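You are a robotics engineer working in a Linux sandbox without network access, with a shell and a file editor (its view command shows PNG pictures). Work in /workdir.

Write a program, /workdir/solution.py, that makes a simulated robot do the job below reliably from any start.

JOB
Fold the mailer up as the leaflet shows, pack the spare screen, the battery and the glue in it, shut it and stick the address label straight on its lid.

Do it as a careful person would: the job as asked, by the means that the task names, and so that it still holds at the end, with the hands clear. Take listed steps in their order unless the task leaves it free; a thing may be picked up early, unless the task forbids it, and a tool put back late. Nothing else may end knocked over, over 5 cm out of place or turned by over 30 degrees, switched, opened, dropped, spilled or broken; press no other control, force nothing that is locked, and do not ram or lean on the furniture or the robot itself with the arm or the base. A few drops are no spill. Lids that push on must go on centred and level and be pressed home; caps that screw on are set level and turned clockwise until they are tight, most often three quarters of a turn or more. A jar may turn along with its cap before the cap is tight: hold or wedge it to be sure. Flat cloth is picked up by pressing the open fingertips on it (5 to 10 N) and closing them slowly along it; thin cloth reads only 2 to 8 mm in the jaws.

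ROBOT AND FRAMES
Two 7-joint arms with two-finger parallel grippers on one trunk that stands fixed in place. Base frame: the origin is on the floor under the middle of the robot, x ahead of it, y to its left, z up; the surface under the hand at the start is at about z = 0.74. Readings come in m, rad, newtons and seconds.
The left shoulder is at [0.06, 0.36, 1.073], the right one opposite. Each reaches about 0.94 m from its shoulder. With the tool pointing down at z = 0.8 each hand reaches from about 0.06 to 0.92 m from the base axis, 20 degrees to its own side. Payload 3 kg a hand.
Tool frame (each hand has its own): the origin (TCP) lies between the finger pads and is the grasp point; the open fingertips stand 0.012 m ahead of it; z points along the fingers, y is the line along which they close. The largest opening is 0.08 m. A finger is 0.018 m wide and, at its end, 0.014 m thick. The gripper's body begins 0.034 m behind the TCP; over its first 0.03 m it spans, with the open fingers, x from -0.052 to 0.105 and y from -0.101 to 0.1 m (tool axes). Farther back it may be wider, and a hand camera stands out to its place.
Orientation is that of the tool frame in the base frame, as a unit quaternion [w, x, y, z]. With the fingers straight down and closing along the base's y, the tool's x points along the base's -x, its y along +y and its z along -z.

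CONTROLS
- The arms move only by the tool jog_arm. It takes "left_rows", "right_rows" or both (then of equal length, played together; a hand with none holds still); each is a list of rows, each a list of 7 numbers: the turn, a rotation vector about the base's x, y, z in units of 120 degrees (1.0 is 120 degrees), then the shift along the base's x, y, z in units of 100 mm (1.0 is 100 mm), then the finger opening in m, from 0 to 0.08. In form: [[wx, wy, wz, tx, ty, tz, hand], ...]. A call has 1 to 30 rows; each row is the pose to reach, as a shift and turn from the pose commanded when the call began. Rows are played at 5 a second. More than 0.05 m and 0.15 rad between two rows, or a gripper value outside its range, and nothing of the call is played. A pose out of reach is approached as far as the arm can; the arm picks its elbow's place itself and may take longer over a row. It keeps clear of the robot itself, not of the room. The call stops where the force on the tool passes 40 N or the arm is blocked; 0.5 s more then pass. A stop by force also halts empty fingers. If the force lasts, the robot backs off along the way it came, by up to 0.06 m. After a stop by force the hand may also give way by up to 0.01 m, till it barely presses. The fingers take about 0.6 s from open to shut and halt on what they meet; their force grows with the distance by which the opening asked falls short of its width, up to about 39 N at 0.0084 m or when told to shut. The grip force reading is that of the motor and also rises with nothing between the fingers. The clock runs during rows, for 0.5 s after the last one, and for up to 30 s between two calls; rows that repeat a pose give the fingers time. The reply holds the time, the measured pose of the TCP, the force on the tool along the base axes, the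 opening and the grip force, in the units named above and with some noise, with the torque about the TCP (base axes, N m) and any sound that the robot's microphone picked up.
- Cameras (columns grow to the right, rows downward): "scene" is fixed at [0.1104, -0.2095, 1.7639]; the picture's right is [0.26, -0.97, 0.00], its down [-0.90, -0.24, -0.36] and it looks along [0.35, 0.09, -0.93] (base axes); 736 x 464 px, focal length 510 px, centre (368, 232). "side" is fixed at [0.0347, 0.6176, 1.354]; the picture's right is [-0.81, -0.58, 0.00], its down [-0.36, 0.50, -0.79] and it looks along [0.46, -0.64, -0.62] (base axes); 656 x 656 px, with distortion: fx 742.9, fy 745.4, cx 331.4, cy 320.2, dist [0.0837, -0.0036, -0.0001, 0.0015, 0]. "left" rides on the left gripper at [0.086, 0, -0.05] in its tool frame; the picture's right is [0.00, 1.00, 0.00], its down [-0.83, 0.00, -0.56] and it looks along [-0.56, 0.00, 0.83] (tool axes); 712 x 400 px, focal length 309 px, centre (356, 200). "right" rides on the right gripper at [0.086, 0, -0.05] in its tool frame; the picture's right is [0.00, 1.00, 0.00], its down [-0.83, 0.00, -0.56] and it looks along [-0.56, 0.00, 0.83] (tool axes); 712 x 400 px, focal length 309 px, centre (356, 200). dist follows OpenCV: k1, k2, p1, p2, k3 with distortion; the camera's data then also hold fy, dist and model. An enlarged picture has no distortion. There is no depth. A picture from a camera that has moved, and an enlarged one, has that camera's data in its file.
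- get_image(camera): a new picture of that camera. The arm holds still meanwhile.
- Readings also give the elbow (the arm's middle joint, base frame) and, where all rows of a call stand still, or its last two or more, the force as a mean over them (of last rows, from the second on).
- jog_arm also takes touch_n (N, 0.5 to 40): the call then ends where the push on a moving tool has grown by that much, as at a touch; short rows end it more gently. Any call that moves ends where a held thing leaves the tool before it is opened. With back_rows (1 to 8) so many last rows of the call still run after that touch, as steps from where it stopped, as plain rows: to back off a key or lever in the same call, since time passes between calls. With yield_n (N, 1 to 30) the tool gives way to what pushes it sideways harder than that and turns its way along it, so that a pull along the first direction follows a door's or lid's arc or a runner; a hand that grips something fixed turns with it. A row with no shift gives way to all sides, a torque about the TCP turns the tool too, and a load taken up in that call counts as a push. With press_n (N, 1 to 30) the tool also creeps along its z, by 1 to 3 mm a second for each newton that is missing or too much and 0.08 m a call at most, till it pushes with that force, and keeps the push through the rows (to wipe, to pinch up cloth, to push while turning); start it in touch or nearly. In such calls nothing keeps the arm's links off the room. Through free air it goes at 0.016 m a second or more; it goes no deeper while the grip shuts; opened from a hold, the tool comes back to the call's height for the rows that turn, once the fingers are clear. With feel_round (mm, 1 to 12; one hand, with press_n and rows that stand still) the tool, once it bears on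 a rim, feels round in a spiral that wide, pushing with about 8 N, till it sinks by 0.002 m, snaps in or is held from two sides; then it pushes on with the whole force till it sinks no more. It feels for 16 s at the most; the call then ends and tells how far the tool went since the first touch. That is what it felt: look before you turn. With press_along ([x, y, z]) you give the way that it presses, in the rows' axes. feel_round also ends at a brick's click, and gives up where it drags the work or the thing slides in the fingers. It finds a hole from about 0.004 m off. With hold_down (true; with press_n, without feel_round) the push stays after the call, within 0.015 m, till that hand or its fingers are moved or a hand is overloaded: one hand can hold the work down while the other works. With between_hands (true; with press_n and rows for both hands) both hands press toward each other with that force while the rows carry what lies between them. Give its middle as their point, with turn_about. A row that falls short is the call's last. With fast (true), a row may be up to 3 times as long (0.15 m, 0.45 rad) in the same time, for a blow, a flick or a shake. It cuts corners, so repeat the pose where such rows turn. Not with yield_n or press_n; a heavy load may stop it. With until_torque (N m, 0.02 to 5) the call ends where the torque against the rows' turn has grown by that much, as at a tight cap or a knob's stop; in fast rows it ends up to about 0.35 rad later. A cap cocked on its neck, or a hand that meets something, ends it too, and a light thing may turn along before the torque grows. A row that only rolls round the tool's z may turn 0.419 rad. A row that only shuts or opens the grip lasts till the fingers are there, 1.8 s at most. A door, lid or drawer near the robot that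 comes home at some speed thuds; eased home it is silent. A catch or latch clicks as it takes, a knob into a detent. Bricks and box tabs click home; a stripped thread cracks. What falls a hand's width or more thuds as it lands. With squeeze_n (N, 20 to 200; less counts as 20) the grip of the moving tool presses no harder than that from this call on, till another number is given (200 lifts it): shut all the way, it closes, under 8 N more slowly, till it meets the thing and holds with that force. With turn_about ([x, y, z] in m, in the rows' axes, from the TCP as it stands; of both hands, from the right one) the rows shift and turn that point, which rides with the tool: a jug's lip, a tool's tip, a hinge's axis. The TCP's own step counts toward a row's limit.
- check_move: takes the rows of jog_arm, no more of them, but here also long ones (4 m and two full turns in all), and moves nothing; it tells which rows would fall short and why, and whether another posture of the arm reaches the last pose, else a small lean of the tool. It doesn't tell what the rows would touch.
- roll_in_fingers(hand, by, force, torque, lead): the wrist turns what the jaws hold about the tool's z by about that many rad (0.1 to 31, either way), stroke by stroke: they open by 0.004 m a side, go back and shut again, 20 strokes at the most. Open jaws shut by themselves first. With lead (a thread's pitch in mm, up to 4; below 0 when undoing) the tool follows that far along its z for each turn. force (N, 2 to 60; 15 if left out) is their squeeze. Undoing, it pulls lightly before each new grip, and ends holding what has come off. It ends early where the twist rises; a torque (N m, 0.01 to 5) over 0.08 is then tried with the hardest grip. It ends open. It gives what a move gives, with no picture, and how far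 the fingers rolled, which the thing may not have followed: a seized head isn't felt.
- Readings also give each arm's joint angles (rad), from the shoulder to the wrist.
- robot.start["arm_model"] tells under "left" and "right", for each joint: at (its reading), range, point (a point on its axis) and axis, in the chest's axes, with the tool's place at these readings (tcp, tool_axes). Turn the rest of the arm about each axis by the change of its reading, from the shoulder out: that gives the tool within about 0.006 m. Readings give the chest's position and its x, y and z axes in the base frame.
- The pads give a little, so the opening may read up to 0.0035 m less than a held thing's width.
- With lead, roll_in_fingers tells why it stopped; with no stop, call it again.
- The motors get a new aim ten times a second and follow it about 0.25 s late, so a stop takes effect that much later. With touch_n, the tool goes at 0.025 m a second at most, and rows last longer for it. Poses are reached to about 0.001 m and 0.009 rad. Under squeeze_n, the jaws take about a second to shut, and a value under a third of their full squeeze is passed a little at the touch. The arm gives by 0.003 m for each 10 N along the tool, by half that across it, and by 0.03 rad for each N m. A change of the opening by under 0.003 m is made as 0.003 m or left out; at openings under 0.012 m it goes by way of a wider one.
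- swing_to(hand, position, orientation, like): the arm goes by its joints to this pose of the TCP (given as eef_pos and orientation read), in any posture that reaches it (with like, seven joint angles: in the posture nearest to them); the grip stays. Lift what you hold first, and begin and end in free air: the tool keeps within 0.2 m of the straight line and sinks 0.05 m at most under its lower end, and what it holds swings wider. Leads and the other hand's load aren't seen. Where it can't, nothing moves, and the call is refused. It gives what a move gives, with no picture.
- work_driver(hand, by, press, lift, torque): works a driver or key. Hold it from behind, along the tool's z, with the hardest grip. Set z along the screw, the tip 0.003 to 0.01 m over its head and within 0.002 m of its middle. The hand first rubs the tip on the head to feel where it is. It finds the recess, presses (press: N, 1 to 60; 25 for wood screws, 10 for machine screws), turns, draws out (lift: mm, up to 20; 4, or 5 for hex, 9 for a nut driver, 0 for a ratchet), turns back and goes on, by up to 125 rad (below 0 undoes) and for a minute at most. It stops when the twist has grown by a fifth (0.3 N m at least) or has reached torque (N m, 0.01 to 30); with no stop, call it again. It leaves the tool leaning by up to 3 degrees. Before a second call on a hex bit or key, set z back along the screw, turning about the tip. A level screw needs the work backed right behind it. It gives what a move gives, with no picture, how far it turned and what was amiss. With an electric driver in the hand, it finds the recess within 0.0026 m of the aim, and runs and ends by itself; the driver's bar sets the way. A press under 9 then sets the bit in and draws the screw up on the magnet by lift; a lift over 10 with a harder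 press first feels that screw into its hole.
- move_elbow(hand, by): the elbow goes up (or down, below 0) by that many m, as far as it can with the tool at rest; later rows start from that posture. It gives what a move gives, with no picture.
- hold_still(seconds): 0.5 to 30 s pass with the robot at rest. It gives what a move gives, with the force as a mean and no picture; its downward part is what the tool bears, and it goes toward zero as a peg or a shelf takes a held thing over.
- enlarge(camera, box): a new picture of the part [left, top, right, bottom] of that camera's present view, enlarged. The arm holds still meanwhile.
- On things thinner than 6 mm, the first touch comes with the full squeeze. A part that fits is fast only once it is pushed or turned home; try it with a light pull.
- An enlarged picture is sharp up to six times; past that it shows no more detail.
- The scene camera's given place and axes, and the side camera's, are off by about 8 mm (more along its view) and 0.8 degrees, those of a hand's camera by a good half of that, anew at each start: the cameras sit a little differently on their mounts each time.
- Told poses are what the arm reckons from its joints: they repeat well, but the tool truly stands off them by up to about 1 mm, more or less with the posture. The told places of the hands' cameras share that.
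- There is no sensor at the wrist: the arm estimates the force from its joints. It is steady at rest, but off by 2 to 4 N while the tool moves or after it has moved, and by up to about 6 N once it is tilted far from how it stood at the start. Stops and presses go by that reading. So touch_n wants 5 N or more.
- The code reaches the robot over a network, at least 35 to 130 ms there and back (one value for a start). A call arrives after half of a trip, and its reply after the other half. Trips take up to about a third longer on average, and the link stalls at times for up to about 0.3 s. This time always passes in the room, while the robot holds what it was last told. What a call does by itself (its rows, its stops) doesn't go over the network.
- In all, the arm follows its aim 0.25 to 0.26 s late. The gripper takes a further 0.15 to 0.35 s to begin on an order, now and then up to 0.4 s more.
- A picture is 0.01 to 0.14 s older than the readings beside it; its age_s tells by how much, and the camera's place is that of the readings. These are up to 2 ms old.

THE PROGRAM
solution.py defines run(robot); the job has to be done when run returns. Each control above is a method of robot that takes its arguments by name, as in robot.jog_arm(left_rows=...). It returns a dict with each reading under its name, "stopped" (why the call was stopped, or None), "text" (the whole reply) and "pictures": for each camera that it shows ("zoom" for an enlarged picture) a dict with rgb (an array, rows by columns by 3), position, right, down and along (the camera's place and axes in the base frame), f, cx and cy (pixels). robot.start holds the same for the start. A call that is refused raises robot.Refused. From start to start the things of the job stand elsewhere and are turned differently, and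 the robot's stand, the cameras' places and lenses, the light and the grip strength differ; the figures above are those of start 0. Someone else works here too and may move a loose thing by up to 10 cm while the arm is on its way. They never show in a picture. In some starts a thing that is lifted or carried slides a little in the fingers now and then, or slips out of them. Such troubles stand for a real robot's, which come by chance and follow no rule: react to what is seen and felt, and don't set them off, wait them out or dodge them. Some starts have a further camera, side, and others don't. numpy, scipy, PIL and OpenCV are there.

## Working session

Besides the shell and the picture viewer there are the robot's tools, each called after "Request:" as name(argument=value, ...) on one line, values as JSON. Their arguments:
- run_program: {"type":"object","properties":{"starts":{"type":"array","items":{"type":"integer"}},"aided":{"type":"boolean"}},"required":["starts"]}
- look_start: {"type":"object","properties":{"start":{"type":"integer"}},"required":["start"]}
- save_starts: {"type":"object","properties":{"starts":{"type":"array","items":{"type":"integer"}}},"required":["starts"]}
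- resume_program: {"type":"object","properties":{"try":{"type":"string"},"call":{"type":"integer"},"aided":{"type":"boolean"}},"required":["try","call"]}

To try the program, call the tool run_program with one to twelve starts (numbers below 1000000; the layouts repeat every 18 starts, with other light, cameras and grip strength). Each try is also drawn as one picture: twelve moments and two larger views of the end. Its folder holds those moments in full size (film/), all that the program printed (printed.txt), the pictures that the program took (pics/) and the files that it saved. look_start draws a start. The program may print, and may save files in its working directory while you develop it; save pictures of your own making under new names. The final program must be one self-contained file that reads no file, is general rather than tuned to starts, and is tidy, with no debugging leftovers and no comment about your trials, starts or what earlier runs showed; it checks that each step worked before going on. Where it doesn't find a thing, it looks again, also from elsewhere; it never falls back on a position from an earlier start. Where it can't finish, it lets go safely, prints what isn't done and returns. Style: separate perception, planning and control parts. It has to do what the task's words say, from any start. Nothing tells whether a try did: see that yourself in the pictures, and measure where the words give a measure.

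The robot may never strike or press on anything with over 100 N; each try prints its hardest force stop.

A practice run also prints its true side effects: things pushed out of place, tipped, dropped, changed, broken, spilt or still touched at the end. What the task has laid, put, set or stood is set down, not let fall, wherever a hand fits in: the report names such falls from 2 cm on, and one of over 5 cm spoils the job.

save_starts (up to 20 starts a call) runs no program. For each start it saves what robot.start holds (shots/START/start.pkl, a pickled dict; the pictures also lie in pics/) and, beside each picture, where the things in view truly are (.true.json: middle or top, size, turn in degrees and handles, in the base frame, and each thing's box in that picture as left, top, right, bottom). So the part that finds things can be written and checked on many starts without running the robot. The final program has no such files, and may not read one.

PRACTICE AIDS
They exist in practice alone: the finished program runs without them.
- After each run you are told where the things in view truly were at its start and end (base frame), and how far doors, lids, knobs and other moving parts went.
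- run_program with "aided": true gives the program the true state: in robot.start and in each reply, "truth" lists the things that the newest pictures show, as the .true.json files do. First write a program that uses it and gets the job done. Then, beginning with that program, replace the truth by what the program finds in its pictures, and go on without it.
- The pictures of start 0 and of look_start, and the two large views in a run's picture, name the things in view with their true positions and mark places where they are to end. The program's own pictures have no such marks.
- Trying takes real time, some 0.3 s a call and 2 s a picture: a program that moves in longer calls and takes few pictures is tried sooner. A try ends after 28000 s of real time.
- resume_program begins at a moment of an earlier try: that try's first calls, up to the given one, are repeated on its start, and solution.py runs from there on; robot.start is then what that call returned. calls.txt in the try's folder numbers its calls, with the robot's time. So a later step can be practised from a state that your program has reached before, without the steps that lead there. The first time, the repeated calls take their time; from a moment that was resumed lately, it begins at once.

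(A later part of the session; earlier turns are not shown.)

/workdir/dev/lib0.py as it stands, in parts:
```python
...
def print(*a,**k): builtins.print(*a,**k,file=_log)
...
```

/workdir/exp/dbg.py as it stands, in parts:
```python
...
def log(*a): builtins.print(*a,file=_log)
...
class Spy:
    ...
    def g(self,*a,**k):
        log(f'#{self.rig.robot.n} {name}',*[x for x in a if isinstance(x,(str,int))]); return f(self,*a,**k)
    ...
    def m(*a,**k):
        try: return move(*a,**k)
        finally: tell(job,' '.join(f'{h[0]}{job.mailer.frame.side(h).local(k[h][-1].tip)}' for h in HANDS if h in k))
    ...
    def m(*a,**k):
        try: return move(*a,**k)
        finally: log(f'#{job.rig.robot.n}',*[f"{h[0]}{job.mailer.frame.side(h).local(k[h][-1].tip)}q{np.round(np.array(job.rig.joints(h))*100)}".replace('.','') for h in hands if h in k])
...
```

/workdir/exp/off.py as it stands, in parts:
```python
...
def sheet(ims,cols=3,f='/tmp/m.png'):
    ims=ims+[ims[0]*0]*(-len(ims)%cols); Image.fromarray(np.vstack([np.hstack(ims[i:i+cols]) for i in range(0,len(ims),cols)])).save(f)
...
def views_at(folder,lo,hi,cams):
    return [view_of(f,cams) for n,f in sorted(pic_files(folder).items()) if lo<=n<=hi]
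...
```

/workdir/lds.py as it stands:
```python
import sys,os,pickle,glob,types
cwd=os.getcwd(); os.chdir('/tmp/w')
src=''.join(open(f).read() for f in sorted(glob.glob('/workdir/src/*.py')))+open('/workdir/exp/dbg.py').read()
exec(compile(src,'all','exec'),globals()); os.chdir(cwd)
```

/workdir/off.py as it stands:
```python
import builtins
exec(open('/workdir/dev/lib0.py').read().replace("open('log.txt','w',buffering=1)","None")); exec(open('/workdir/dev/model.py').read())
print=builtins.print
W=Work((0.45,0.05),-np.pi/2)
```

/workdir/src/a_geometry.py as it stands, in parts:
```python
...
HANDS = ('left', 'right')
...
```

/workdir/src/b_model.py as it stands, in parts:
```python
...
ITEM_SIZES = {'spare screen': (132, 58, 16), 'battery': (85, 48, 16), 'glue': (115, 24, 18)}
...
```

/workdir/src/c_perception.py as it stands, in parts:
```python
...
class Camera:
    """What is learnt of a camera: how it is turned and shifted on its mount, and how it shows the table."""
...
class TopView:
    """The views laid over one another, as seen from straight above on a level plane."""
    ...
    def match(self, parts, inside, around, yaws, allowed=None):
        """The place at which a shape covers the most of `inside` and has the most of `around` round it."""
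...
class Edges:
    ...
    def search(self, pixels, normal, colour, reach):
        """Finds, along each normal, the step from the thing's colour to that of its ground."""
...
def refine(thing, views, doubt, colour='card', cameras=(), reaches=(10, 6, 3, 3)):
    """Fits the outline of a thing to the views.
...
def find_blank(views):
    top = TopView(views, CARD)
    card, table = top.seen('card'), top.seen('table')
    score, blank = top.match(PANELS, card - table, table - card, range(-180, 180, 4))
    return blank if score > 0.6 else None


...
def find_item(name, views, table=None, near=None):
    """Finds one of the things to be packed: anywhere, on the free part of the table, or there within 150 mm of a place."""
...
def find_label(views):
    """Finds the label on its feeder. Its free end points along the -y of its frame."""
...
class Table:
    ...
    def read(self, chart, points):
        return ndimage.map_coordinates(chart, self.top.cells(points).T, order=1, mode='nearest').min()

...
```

```bash
cd /workdir && cat > exp/brief2.py <<'E'
import sys,re,glob,os,collections
N=sys.argv[1] if len(sys.argv)>1 else os.path.basename(sorted(glob.glob('/workdir/runs/*'))[-1])[:3]
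for R in sorted(glob.glob(f'/workdir/runs/{N}_start*')):
    out=[]; cnt=collections.Counter(); last=0
    for l in open(R+'/log.txt'):
        l=l.strip(); m=re.match(r'#(\d+) (\w+)(.*)',l)
        if m and m[2]=='look':
            F=int(re.search(r'\|F(\d+)',l)[1]); e=re.search(r'err (\S+)',l); s=float(re.search(r' s(\d\.\d+)',l)[1]); g=re.search(r'gap\((-?\d+)',l); last=m[1]
            if F>36 or (g and int(g[1])<10) or 'tilt' in l or s<0.66 or (e and max(abs(int(v)) for v in e[1].split(','))>3) or any(abs(int(a)-int(b))>20 for a,b in re.findall(r'=(-?\d+)\((-?\d+)\)',l)): out.append('{'+l+'}')
        elif m and m[2]=='STOP':
            if 'left the tool' not in l and 'changed by as' not in l: out.append('[STOP'+m[1]+re.sub(r'stopped in |the force on the tool | hand','',m[3])[:40]+']')
        elif m and m[2]=='withdraw': out.append('withdraw#'+m[1])
        elif m and m[2] not in('heard','fold','press_wall_down','raise_sides','set_down','set_aside'):
            k=m[2]+m[3]; cnt[k]+=1
            if cnt[k]>(4 if 'corners' in k else 1): out.append(f'AGAIN {k}@{last}')
        elif l.startswith('rim') and int(l[4:].split('/')[0])<84: out.append(l)
        elif l.startswith('laid'): laid=l; cnt['laid']+=1
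        elif l.startswith('located') and int(re.search(r'moved (\d+)',l)[1])>30: out.append(l.split(' err')[0][8:])
        elif 'out of reach' in l: out.append(l[:90])
    print('==',os.path.basename(R),'; '.join(out),'|',cnt['laid'],laid if cnt['laid'] else '','|',open(R+"/printed.txt").read().strip().split("\n")[-1][:60])
E
python3 exp/brief2.py
```

```text
== 183_start63 #28 glue moved 118; rim 80/100; withdraw#532; AGAIN pack spare screen@544; withdraw#601; AGAIN pack spare screen@613; withdraw#668; AGAIN pack spare screen@680; #709 spare screen moved 31; withdraw#731; AGAIN pack spare screen@743; #770 spare screen moved 31; withdraw#796; AGAIN pack spare screen@808; withdraw#857; withdraw#869 | 0  | Not done: pack the spare screen, pack the battery, pack the 
== 183_start64 AGAIN carry_by_corners@174; rim -2/23; rim -1/-1; {#537 look 450,305,-92 s0.93 err -0,1,-0 F=81(80) B=79(79) LID=4(5) Low=70 Ltop=60 Liw=60(69) Lfe=90(79) Lbe=95(70) Row=1 Rtop=5 Riw=14(23) Rbe=92(82) |F4}; AGAIN carry_by_tuck@537; #539 ['right hand out of reach, approached as far as the arm can: row 19 (row 19: the arm ; withdraw#539; #541 ['right hand out of reach, approached as far as the arm can: row 5 (row 5: the arm is; {#554 look 449,303,-92 s0.91 err -1,-1,-0 Liw=60(69) Lfe=90(79) Lbe=95(70) Riw=15(23) Rbe=92(82) |F4 gap(18, 'blade/blade#539')}; AGAIN carry_by_tuck@554; #556 ['right hand out of reach, approached as far as the arm can: row 19 (row 19: the arm ; withdraw#556; {#571 look 449,303,-92 s0.91 err -1,-1,-0 Liw=60(69) Lfe=90(79) Lbe=95(70) Riw=15(23) Rbe=92(82) |F4 gap(19, 'blade/blade#556')}; AGAIN carry_by_tuck@571; #573 ['right hand out of reach, approached as far as the arm can: row 19 (row 19: the arm ; withdraw#573; #575 ['right hand out of reach, approached as far as the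 arm can: row 5 (row 5: the arm is; {#588 look 450,303,-92 s0.91 err -0,-1,-0 Liw=60(69) Lfe=90(79) Lbe=95(70) Riw=15(23) Rbe=92(82) |F5 gap(20, 'blade/blade#573')}; AGAIN carry_by_tuck@588; #590 ['right hand out of reach, approached as far as the arm can: row 19 (row 19: the arm ; withdraw#590; #592 ['right hand out of reach, approached as far as the arm can: row 5 (row 5: the arm is; {#605 look 449,303,-92 s0.91 err -1,-1,-0 Liw=60(69) Lfe=90(79) Lbe=95(70) Riw=15(23) Rfe=96(91) Rbe=91(82) |F4 gap(18, 'blade/blade#590')}; AGAIN carry_by_tuck@605; #607 ['right hand out of reach, approached as far as the arm can: row 19 (row 19: the arm ; withdraw#607; #609 ['right hand out of reach, approached as far as the arm can: row 5 (row 5: the arm is; {#622 look 449,303,-92 s0.91 err -1,-1,-0 T=5(10) Liw=60(69) Lfe=90(79) Lbe=95(70) Riw=15(23) Rfe=96(91) Rbe=91(82) |F4 gap(18, 'blade/blade#607')}; AGAIN carry_by_tuck@622; #624 ['right hand out of reach, approached as far as the arm can: row 19 (row 19: the arm ; withdraw#624; #626 ['right hand out of reach, approached as far as the arm can: row 4 (row 4: the arm is; {#639 look 449,303,-92 s0.91 err -1,-1,-0 T=5(10) Liw=60(69) Lfe=90(79) Lbe=95(70) Riw=15(23) Rfe=97(91) Rbe=91(82) |F3 gap(17, 'blade/blade#624')}; AGAIN carry_by_tuck@639; #641 ['right hand out of reach, approached as far as the arm can: row 19 (row 19: the arm ; withdraw#641; #643 ['right hand out of reach, approached as far as the arm can: row 5 (row 5: the arm is; {#656 look 449,303,-92 s0.91 err -1,-1,-0 T=4(10) Liw=60(69) Lfe=90(79) Lbe=95(70) Riw=15(23) Rfe=97(91) Rbe=90(82) |F3 gap(17, 'blade/blade#641')}; AGAIN carry_by_tuck@656; #658 ['right hand out of reach, approached as far as the arm can: row 19 (row 19: the arm ; withdraw#658; #660 ['right hand out of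 reach, approached as far as the arm can: row 4 (row 4: the arm is; {#673 look 449,303,-92 s0.91 err -1,-1,-0 T=5(10) Liw=60(69) Lfe=90(79) Lbe=95(70) Riw=15(23) Rfe=97(91) Rbe=90(82) |F4 gap(19, 'blade/blade#658')}; AGAIN carry_by_tuck@673; #675 ['right hand out of reach, approached as far as the arm can: row 19 (row 19: the arm ; withdraw#675; #677 ['right hand out of reach, approached as far as the arm can: row 4 (row 4: the arm is; {#690 look 449,303,-92 s0.91 err -1,-1,-0 T=4(10) Liw=60(69) Lfe=90(79) Lbe=95(70) Riw=16(23) Rfe=97(91) Rbe=90(82) |F3 gap(19, 'blade/blade#675')}; AGAIN carry_by_tuck@690; #692 ['right hand out of reach, approached as far as the arm can: row 19 (row 19: the arm ; withdraw#692; #694 ['right hand out of reach, approached as far as the arm can: row 4 (row 4: the arm is; {#707 look 449,303,-92 s0.92 err -1,-1,-0 T=4(10) Liw=60(69) Lfe=90(79) Lbe=96(70) Riw=16(23) Rfe=97(91) Rbe=90(82) |F3 gap(18, 'blade/blade#692')}; AGAIN carry_by_tuck@707; #709 ['right hand out of reach, approached as far as the arm can: row 19 (row 19: the arm ; withdraw#709; #711 ['right hand out of reach, approached as far as the arm can: row 4 (row 4: the arm is; {#724 look 449,303,-92 s0.91 err -1,-1,-0 T=4(10) Liw=60(69) Lfe=90(79) Lbe=96(70) Riw=16(23) Rfe=97(91) Rbe=89(82) |F4 gap(19, 'blade/blade#709')}; AGAIN carry_by_tuck@724; #726 ['right hand out of reach, approached as far as the arm can: row 19 (row 19: the arm ; withdraw#726; #728 ['right hand out of reach, approached as far as the arm can: row 4 (row 4: the arm is; {#741 look 449,303,-92 s0.92 err -1,-1,-0 T=4(10) Liw=60(69) Lfe=90(79) Lbe=96(70) Riw=16(23) Rfe=97(91) Rbe=89(82) |F4 gap(17, 'blade/blade#726')}; withdraw#741 | 0  | Not done: lock the side walls, fold the tuck flap, fold the 
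== 183_start65 withdraw#19 | 0  | Not done: the whole job
== 183_start66 #22 battery moved 97 | 2 laid [-0.  1.] 1.0 | The mailer is folded, packed, shut and labelled.
== 183_start68 #49 glue moved 337; withdraw#531; AGAIN pack glue@543; withdraw#584; AGAIN pack glue@596; withdraw#637; AGAIN pack glue@649; withdraw#690; AGAIN pack glue@702; withdraw#743; AGAIN pack glue@755; withdraw#796; withdraw#808 | 0  | Not done: pack the glue, shut the lid, put the label on the 
== 183_start69  | 2 laid [-1. -2.] 0.6 | The mailer is folded, packed, shut and labelled.
```

```bash
cd /workdir && cat > /tmp/t.py <<'E'
exec(open('/workdir/exp/off.py').read())
F='runs/183_start65'
cams={h:Camera() for h in HANDS}
vs=views_at(F,0,7,cams)
_m=TopView.match
def m(s,*a):
    r=_m(s,*a); print('   score %.2f'%r[0], {k:round(float(v)) for k,v in r[1].items() if k in 'x y yaw'.split()}); return r
TopView.match=m
print([c.table_colour for c in cams.values()])
b=find_blank(vs[:2]); b,share=refine(b,vs,dict(x=20,y=20,yaw=5),cameras=list(cams.values())); print(share)
for n in ITEM_SIZES: print(n); find_item(n,vs)
find_label(vs)
def cls(v):
    im=np.zeros_like(v.rgb)
    for k,c in (('ground',(60,60,120)),('table',(90,120,200)),('card',(170,130,60)),('orange',(255,90,0)),('blue',(0,0,255)),('dark',(0,90,0)),('pale',(170,170,170)),('white',(255,255,255))): im[v.masks[k]]=c
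    return im
sheet([vs[0].rgb,vs[1].rgb,cls(vs[0]),cls(vs[1])],2)
E
python3 /tmp/t.py
```

```text
[array([-0., -0.,  5.], dtype=float32), array([-0., -0.,  5.], dtype=float32)]
   score 0.87 {'x': 532, 'y': 74, 'yaw': -116}
0.8672566371681416
spare screen
   score 0.90 {'x': 478, 'y': 383, 'yaw': 30}
battery
   score 0.33 {'x': 745, 'y': 365, 'yaw': 54}
glue
   score 0.95 {'x': 649, 'y': 398, 'yaw': 102}
   score 0.86 {'x': 610, 'y': -406, 'yaw': 114}
```

View /tmp/m.png

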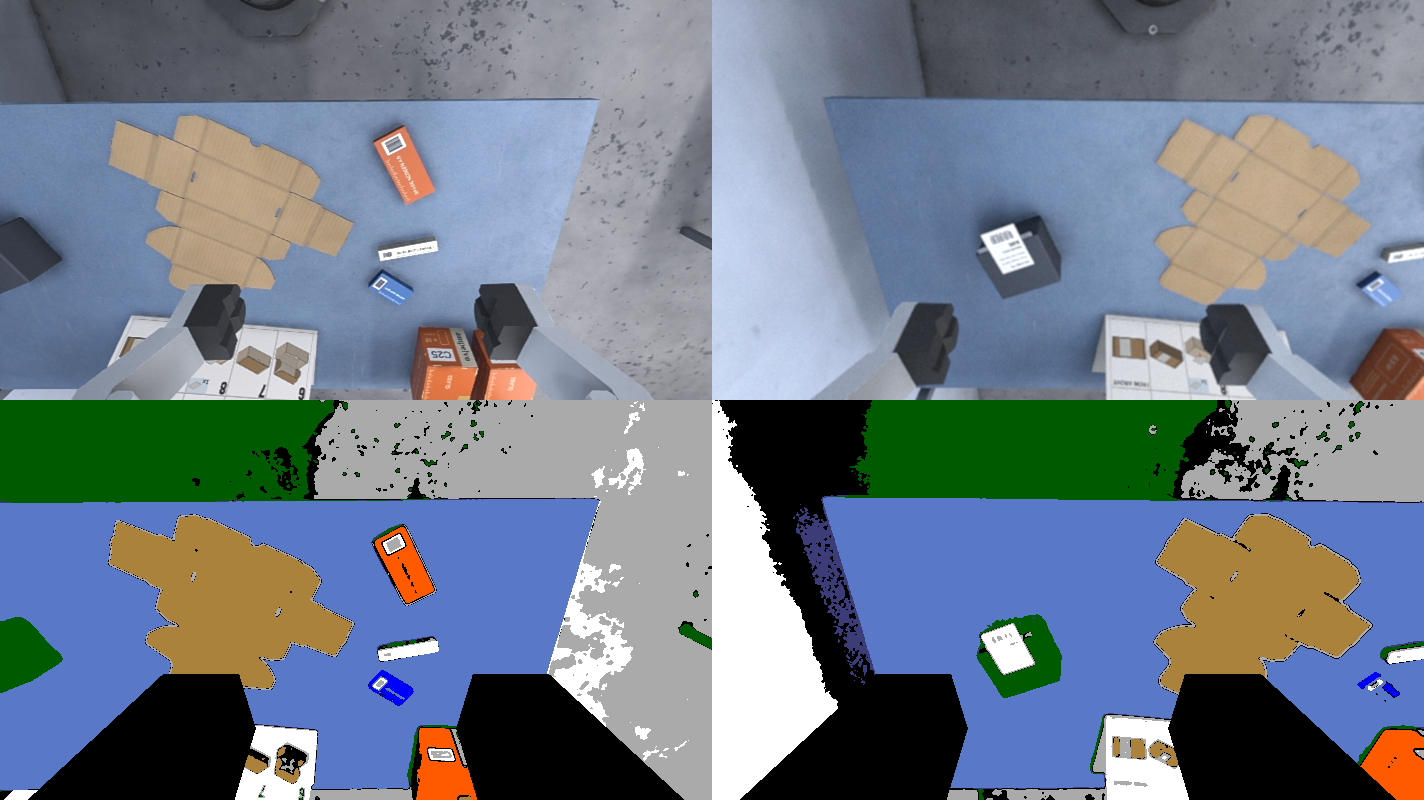

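```bash
cd /workdir; wc -l src/*.py; cat src/c_perception.py
```

```text
  115 src/a_geometry.py
  115 src/b_model.py
  359 src/c_perception.py
  163 src/d1_layout.py
  271 src/d2_poses.py
  125 src/e_rig.py
  703 src/f_job.py
 1851 total


# ======================================================================================================
# Perception
# ======================================================================================================

def chroma(rgb):
    """How red against blue, how green against both and how bright each pixel is, in logarithms."""
    red, green, blue = np.log(cv2.GaussianBlur(rgb.astype(np.float32), (0, 0), 0.8) + 4).transpose(2, 0, 1)
    return np.dstack([red - blue, green - (red + blue) / 2, green])


def sample(image, pixels):
    flat = pixels.reshape(-1, pixels.shape[-2], 2).astype(np.float32)
    return cv2.remap(image.astype(np.float32), flat, None, cv2.INTER_LINEAR).reshape(pixels.shape[:-1])


def fill_hull(canvas, pixels):
    return cv2.fillConvexPoly(canvas, cv2.convexHull(np.round(pixels * 8).astype(np.int32)), 1, shift=3)


class Camera:
    """What is learnt of a camera: how it is turned and shifted on its mount, and how it shows the table."""

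    def __init__(self):
        self.mount = np.zeros(6)
        self.table_colour = None


class View:
    """A hand's picture, with its pixels sorted by colour. Colours are judged against that of the table."""

    def __init__(self, picture, camera, hand):
        self.camera, self.rgb = camera, picture['rgb']
        self.position = (np.array(picture['position']) - TABLE_TOP) * 1000
        self.axes = np.c_[picture['right'], picture['down'], picture['along']]
        self.focal, self.centre = picture['f'], vec(picture['cx'], picture['cy']) - 0.5
        colour = chroma(self.rgb)
        if camera.table_colour is None:
            camera.table_colour = self.commonest_colour(colour)
        red, green, bright = (colour - camera.table_colour).transpose(2, 0, 1)
        ground = (red > -0.17) & (red < 0.13) & (abs(green) < 0.05)
        table = ground & (red < 0.13 + 0.3 * bright)
        neutral = (red > 0.13) & ((red < 0.47) | (self.rgb[..., 2] > 250))
        headroom = np.log(259) - camera.table_colour[2]
        masks = {'table': table,
                 'ground': ground,
                 'card': (red > 0.5) & (red < 1.05) & (green > 0.015) & (bright > -1.2) & ~neutral,
                 'orange': (red > 0.8) & (green < 0.015),
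                 'blue': red < -0.19,
                 'white': neutral & (bright > min(0.2, headroom - 0.3)),
                 'pale': neutral & (red > 0.2) & (bright > -0.25),
                 'dark': (red > -0.1) & (red < 0.45) & (bright < -0.35) & ~table,
                 'any': True}
        self.clear = self.cover(fingers(hand)) == 0
        self.masks = {name: mask & self.clear for name, mask in masks.items()}
        self.warmth = self.rgb[..., 0] - np.exp(camera.table_colour[0]) * self.rgb[..., 2]
        self.evidence = cv2.resize(self.masks['card'].astype(np.float32) - self.masks['table'], None, fx=0.5, fy=0.5,
                                   interpolation=cv2.INTER_AREA)

    def contrast(self, colour):
        """A level that falls at the edge of a thing of that colour, and what lies inside and outside that edge."""
        masks = self.masks
        if colour == 'paper':
            return self.rgb[..., 2], masks['white'], ~masks['white'] & self.clear
        if colour == 'card':
            return self.warmth, masks['card'], masks['table']
        return self.warmth * (-1 if colour == 'blue' else 1), ~masks['ground'] & ~masks['card'] & self.clear, masks['ground']

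    def commonest_colour(self, colour):
        grid = np.array(list(itertools.product(np.arange(400, 750, 8), np.arange(-550, 550, 8), [0])))
        pixels = np.round(self.project(grid)).astype(int)
        pixels = pixels[self.within(pixels)]
        seen = colour[pixels[:, 1], pixels[:, 0]]
        counts, bins = np.histogram(seen[:, 0], np.arange(-1.2, 0.22, 0.04))
        peak = bins[np.convolve(counts, [1, 2, 3, 2, 1], 'same').argmax()] + 0.02
        return np.median(seen[abs(seen[:, 0] - peak) < 0.15], axis=0)

    def project(self, points):
        mount = self.camera.mount
        local = ((points - self.position) @ self.axes - mount[3:]) @ turn(mount[:3])
        return self.centre + self.focal * local[..., :2] / np.maximum(local[..., 2:], 10)

    def within(self, pixels, margin=0):
        return ((pixels >= margin) & (pixels <= vec(*self.rgb.shape[1::-1]) - 1 - margin)).all(axis=-1)

    def cover(self, solids, scale=1.0):
        """The pixels that convex solids cover."""
        canvas = np.zeros([int(n * scale) for n in self.rgb.shape[:2]], np.uint8)
        for corners in solids:
            fill_hull(canvas, (self.project(corners) + 0.5) * scale - 0.5)
        return canvas


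class TopView:
    """The views laid over one another, as seen from straight above on a level plane."""
    CELL = 3.0
    CORNER = vec(100, -850)
    SHAPE = (320, 570)

    def __init__(self, views, height=0.0):
        self.points = np.dstack([*(np.indices(self.SHAPE) * self.CELL + self.CORNER[:, None, None]),
                                 np.full(self.SHAPE, height)])
        self.views = [(view, view.project(self.points)) for view in views]

    def seen(self, colour):
        """1 where any view shows that colour."""
        return np.max([sample(view.masks[colour], pixels) for view, pixels in self.views], axis=0)

    def cells(self, points):
        return (np.asarray(points)[..., :2] - self.CORNER) / self.CELL

    def draw(self, thing, canvas, cells):
        for corners in thing.solids():
            fill_hull(canvas, cells(corners)[:, ::-1])
        return canvas

    def match(self, parts, inside, around, yaws, allowed=None):
        """The place at which a shape covers the most of `inside` and has the most of `around` round it."""
        reach = max(norm(corner) for part in parts.values() for corner in part.corners)
        half = int(reach / self.CELL) + 7
        best = (-np.inf, None)
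        for yaw in yaws:
            shape = self.draw(Thing(parts, dict(x=0, y=0, yaw=yaw)), np.zeros((2 * half + 1,) * 2, np.uint8),
                              lambda points: points[:, :2] / self.CELL + half)
            distance = ndimage.distance_transform_edt(1 - shape)
            ring = (distance > 1.5) & (distance < 5)
            score = sum(cv2.filter2D(image, -1, (kernel / kernel.sum()).astype(np.float32), borderType=0)
                        for image, kernel in ((inside, shape), (around, ring))) / 2
            if allowed is not None:
                score[~allowed] = -np.inf
            cell = np.unravel_index(score.argmax(), score.shape)
            if score[cell] > best[0]:
                best = (score[cell], Thing(parts, dict(zip(('x', 'y', 'yaw'), (*self.points[cell][:2], yaw)))))
        return best


class Edges:
    """Points on the outline of a thing in a view, and where the picture has its edge near each of them."""

    def __init__(self, thing, view, colour, reach):
        self.view = view
        places = thing.placed()
        names = np.concatenate([[name] * len(part.edge) for name, part in thing.parts.items()] * 2)
        local = np.vstack([part.edge for part in thing.parts.values()] * 2)
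        rise = np.concatenate([[part.height] * len(part.edge) for part in thing.parts.values()] * 2)[:, None] * EZ
        tangent = np.vstack([part.tangent * way for way in (1, -1) for part in thing.parts.values()])
        self.names = names
        low, high, ahead = (self.pixels(places, points) for points in (local, local + rise, local + tangent))
        normal = (ahead - low) @ np.array([[0, -1], [1, 0]])
        normal /= np.linalg.norm(normal, axis=1, keepdims=True) + 1e-9
        upper = ((high - low) * normal).sum(axis=1, keepdims=True) > 0
        local, pixels = local + rise * upper, np.where(upper, high, low)
        covered = sample(view.cover(thing.solids(), 2.0), (self.across(pixels, normal, vec(1.3, 2.5, 4)) + 0.25) * 2)
        keep = (covered.max(axis=1) < 0.4) & view.within(pixels, 4)
        self.expected = int(keep.sum())
        offset, found = self.search(pixels[keep], normal[keep], colour, reach) if self.expected else ([], [])
        keep = np.flatnonzero(keep)[found]
        self.names, self.local, self.normal = names[keep], local[keep], normal[keep]
        self.target = pixels[keep] + normal[keep] * np.array(offset)[found, None]

    def pixels(self, places, local):
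        points = np.zeros_like(local)
        for name, (axes, origin) in places.items():
            mine = self.names == name
            points[mine] = local[mine] @ axes.T + origin
        return self.view.project(points)

    @staticmethod
    def across(pixels, normal, offsets):
        return pixels[:, None] + normal[:, None] * offsets[:, None]

    def search(self, pixels, normal, colour, reach):
        """Finds, along each normal, the step from the thing's colour to that of its ground."""
        offsets = np.arange(-reach - 3, reach + 3.1, 0.5)
        line = self.across(pixels, normal, offsets)
        level, inner, outer = (sample(image, line) for image in self.view.contrast(colour))
        fall = (level[:, 4:-8] - level[:, 8:-4]) * (inner[:, :-12] + inner[:, 3:-9] > 0.9) * (outer[:, 12:] > 0.5)
        best = (fall / (1 + (offsets[6:-6] / reach) ** 2)).argmax(axis=1)
        rows = np.arange(len(best))
        window = level[rows[:, None], best[:, None] + np.arange(13)]
        slope = np.maximum(window[:, :-1] - window[:, 1:], 0) ** 2 + 1e-9
        offset = offsets[best] + 0.25 + 0.5 * (slope @ np.arange(12)) / slope.sum(axis=1)
        return offset, fall[rows, best] > 4

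    def misfit(self, places):
        return ((self.pixels(places, self.local) - self.target) * self.normal).sum(axis=1)


def refine(thing, views, doubt, colour='card', cameras=(), reaches=(10, 6, 3, 3)):
    """Fits the outline of a thing to the views.

    doubt names the unknowns of the thing and tells how far off each may be. The mounts of the given cameras
    are fitted along with them. Returns the thing and the share of its outline that the pictures bear out.
    """
    keys = list(doubt)
    spread = vec(*doubt.values(), *[0.4, 0.4, 0.4, 4, 4, 4] * len(cameras))
    prior = vec(*[thing[key] for key in keys], *[0] * (6 * len(cameras)))
    values = np.concatenate([prior[:len(keys)], *[camera.mount for camera in cameras]])

    def apply(values):
        for camera, mount in zip(cameras, values[len(keys):].reshape(-1, 6)):
            camera.mount = mount.copy()
        return thing.but(dict(zip(keys, values)))

    def misfit(values):
        places = apply(values).placed()
        return np.concatenate([found.misfit(places) for found in edges])

    for reach in reaches:
        edges = [Edges(apply(values), view, colour, reach) for view in views]
        error = misfit(values)
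        slopes = np.array([(misfit(values + step) - error) / 0.01 for step in np.eye(len(values)) * 0.01]).T
        change = np.zeros(len(values))
        for _ in range(6):
            weights = 1 / (1 + ((error + slopes @ change) / (reach / 5)) ** 2) / (reach / 3) ** 2
            change = np.linalg.solve((slopes.T * weights) @ slopes + np.diag(spread ** -2),
                                     (prior - values) / spread ** 2 - (slopes.T * weights) @ error)
        values = values + change
    share = (abs(misfit(values)) < 1.5).sum() / max(1, sum(found.expected for found in edges))
    return apply(values), share


def find_blank(views):
    top = TopView(views, CARD)
    card, table = top.seen('card'), top.seen('table')
    score, blank = top.match(PANELS, card - table, table - card, range(-180, 180, 4))
    return blank if score > 0.6 else None


def filling(thing, views, colour):
    """The share of a thing's silhouettes that shows a colour."""
    covers = [(view, view.cover(thing.solids()) > 0) for view in views]
    return (sum(view.masks[colour][cover].sum() for view, cover in covers)
            / max(1, sum(view.clear[cover].sum() for view, cover in covers)))


def track(mailer, views, choices):
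    """Finds the mailer again. Each of the choices lists the ways in which some of its creases may now stand."""
    unsure = {name for options in choices for option in options for name in option}

    def merit(guess):
        solids = guess.solids()
        return (sum((view.cover(solids, 0.5) * view.evidence).sum() for view in views)
                - 0.2 * sum(abs(guess[name] - mailer[name]) for name in unsure))

    def shifts(guess, step):
        return [guess.but({key: guess[key] + way * step * scale}) for way in (1, -1)
                for key, scale in (('x', 1), ('y', 1), ('yaw', 0.4))]

    for best in [mailer] + shifts(mailer, 110):
        for steps in ((32, 16, 8, 4), (8, 4)):
            for step in steps:
                while (near := max([best] + shifts(best, step), key=merit)) is not best:
                    best = near
            for options in choices:
                best = max([best, *map(best.but, options)], key=merit)
        doubt = {name: 4 if name in unsure else 1.5 for name, part in PANELS.items()
                 if part.parent and (name in unsure or abs(best[name]) > 3)}
        best, _ = refine(best, views, dict(doubt, x=10, y=10, yaw=3), reaches=(8, 5, 3, 3))
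        if filling(best, views, 'card') > 0.6 and filling(best, views, 'table') < 0.04:
            return best
    return None


def surprises(mailer):
    """The ways in which the large panels may have been knocked about."""
    return [[{name: mailer[name] + change} for change in range(-75, 76, 15)]
            for name in ('back', 'lid', 'tuck', 'front', 'left wing', 'right wing')]


def find_item(name, views, table=None, near=None):
    """Finds one of the things to be packed: anywhere, on the free part of the table, or there within 150 mm of a place."""
    length, width, height = ITEM_SIZES[name]
    colour, top = ITEM_COLOURS[name], TopView(views, height)
    other = np.maximum(top.seen('card'), ndimage.grey_opening(top.seen('ground'), size=5))
    own = top.seen(colour) * (1 - other)
    allowed = None if table is None else (table.free > 0) & (table.inward > -20)
    if near is not None:
        allowed &= np.linalg.norm(top.points - near.frame.origin, axis=2) < 150
    score, item = top.match(block(length, width, height), own - other, other - own, range(0, 180, 6), allowed)
    if score < 0.4:
        return None
    return refine(item, views, dict(x=6, y=6, yaw=5), colour, reaches=(6, 4, 3) if near is None else (16, 8, 4, 3))[0]


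def find_label(views):
    """Finds the label on its feeder. Its free end points along the -y of its frame."""
    top = TopView(views, FEEDER_HEIGHT)
    white, dark, table = top.seen('white'), top.seen('dark'), top.seen('table')
    allowed = ndimage.uniform_filter(table, 80) > 0.4
    score, label = top.match(LABEL, white - table, dark - white, range(0, 180, 6), allowed)
    if score < 0.4:
        return None

    def darkness_behind(guess):
        points = guess.frame.point([(x, y, 0) for x in range(-45, 46, 9) for y in range(52, 90, 6)])
        return sample(dark - table, top.cells(points)[None, :, ::-1]).mean()

    label = max((label.but({'z': FEEDER_HEIGHT, 'yaw': label['yaw'] - half}) for half in (0, 180)), key=darkness_behind)
    return refine(label, views, dict(x=6, y=6, yaw=5), 'paper', reaches=(6, 4, 3))[0]


def find_laid_label(parts, frame, height, views):
    """Finds the label, or a part of it, near the middle of the lid."""
    def fit(y):
        guess = Thing(parts, dict(z=height)).at(Frame(*frame.point((0, y, 0))[:2], frame.yaw))
        return refine(guess, views, dict(x=15, y=15, yaw=8), 'paper', reaches=(14, 8, 4, 3))

    label, share = max(map(fit, (0, -10, 10)), key=lambda result: result[1])
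    return label if share > 0.3 and filling(label, views, 'white') > 0.5 else None


class Table:
    """The front and left edges of the table, and the fixed things that stand on it."""

    def __init__(self, views, loose, feeder):
        self.top = top = TopView(views)
        covered = self.distance_from(loose) < 15
        bare = ndimage.binary_opening(top.seen('table') > 0.5, iterations=2)
        patches, _ = ndimage.label(bare | covered)
        bare &= patches == np.bincount(patches[patches > 0]).argmax()
        x, y = top.points[..., 0], top.points[..., 1]
        front = self.edge(x, y, bare & (abs(y) < 450), covered)
        left = self.edge(-y.T[::-1], x.T[::-1], (bare & (front > 20) & (front < 350)).T[::-1], covered.T[::-1])
        self.inward = np.minimum(front, left[::-1].T)
        blocked = ndimage.binary_opening((self.inward > 15) & ~bare & ~covered & (top.seen('any') > 0.5), iterations=4)
        self.free = self.signed_distance(blocked | (self.distance_from([feeder]) < 0))

    @staticmethod
    def edge(depth, along, bare, covered):
        """How far each cell lies behind the line at which the bare table begins, going down the columns."""
        columns = np.flatnonzero(bare.any(axis=0))
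        first = bare[:, columns].argmax(axis=0)
        plain = ~covered[np.maximum(first - 3, 0), columns]
        cells = first[plain], columns[plain]
        slope, offset = stats.siegelslopes(depth[cells], along[cells])
        return depth - offset - slope * along

    def signed_distance(self, mask):
        return (ndimage.distance_transform_edt(~mask) - ndimage.distance_transform_edt(mask)) * self.top.CELL

    def distance_from(self, things):
        """A chart of the distance from the things."""
        canvas = np.zeros(self.top.SHAPE, np.uint8)
        for thing in things:
            self.top.draw(thing, canvas, self.top.cells)
        return self.signed_distance(canvas > 0)

    def read(self, chart, points):
        return ndimage.map_coordinates(chart, self.top.cells(points).T, order=1, mode='nearest').min()

    def room(self, points):
        """The least distance of the points from a fixed thing."""
        return self.read(self.free, points)

    def support(self, points):
        """The least distance by which the points lie inside the table's edge."""
        return self.read(self.inward, points)
```

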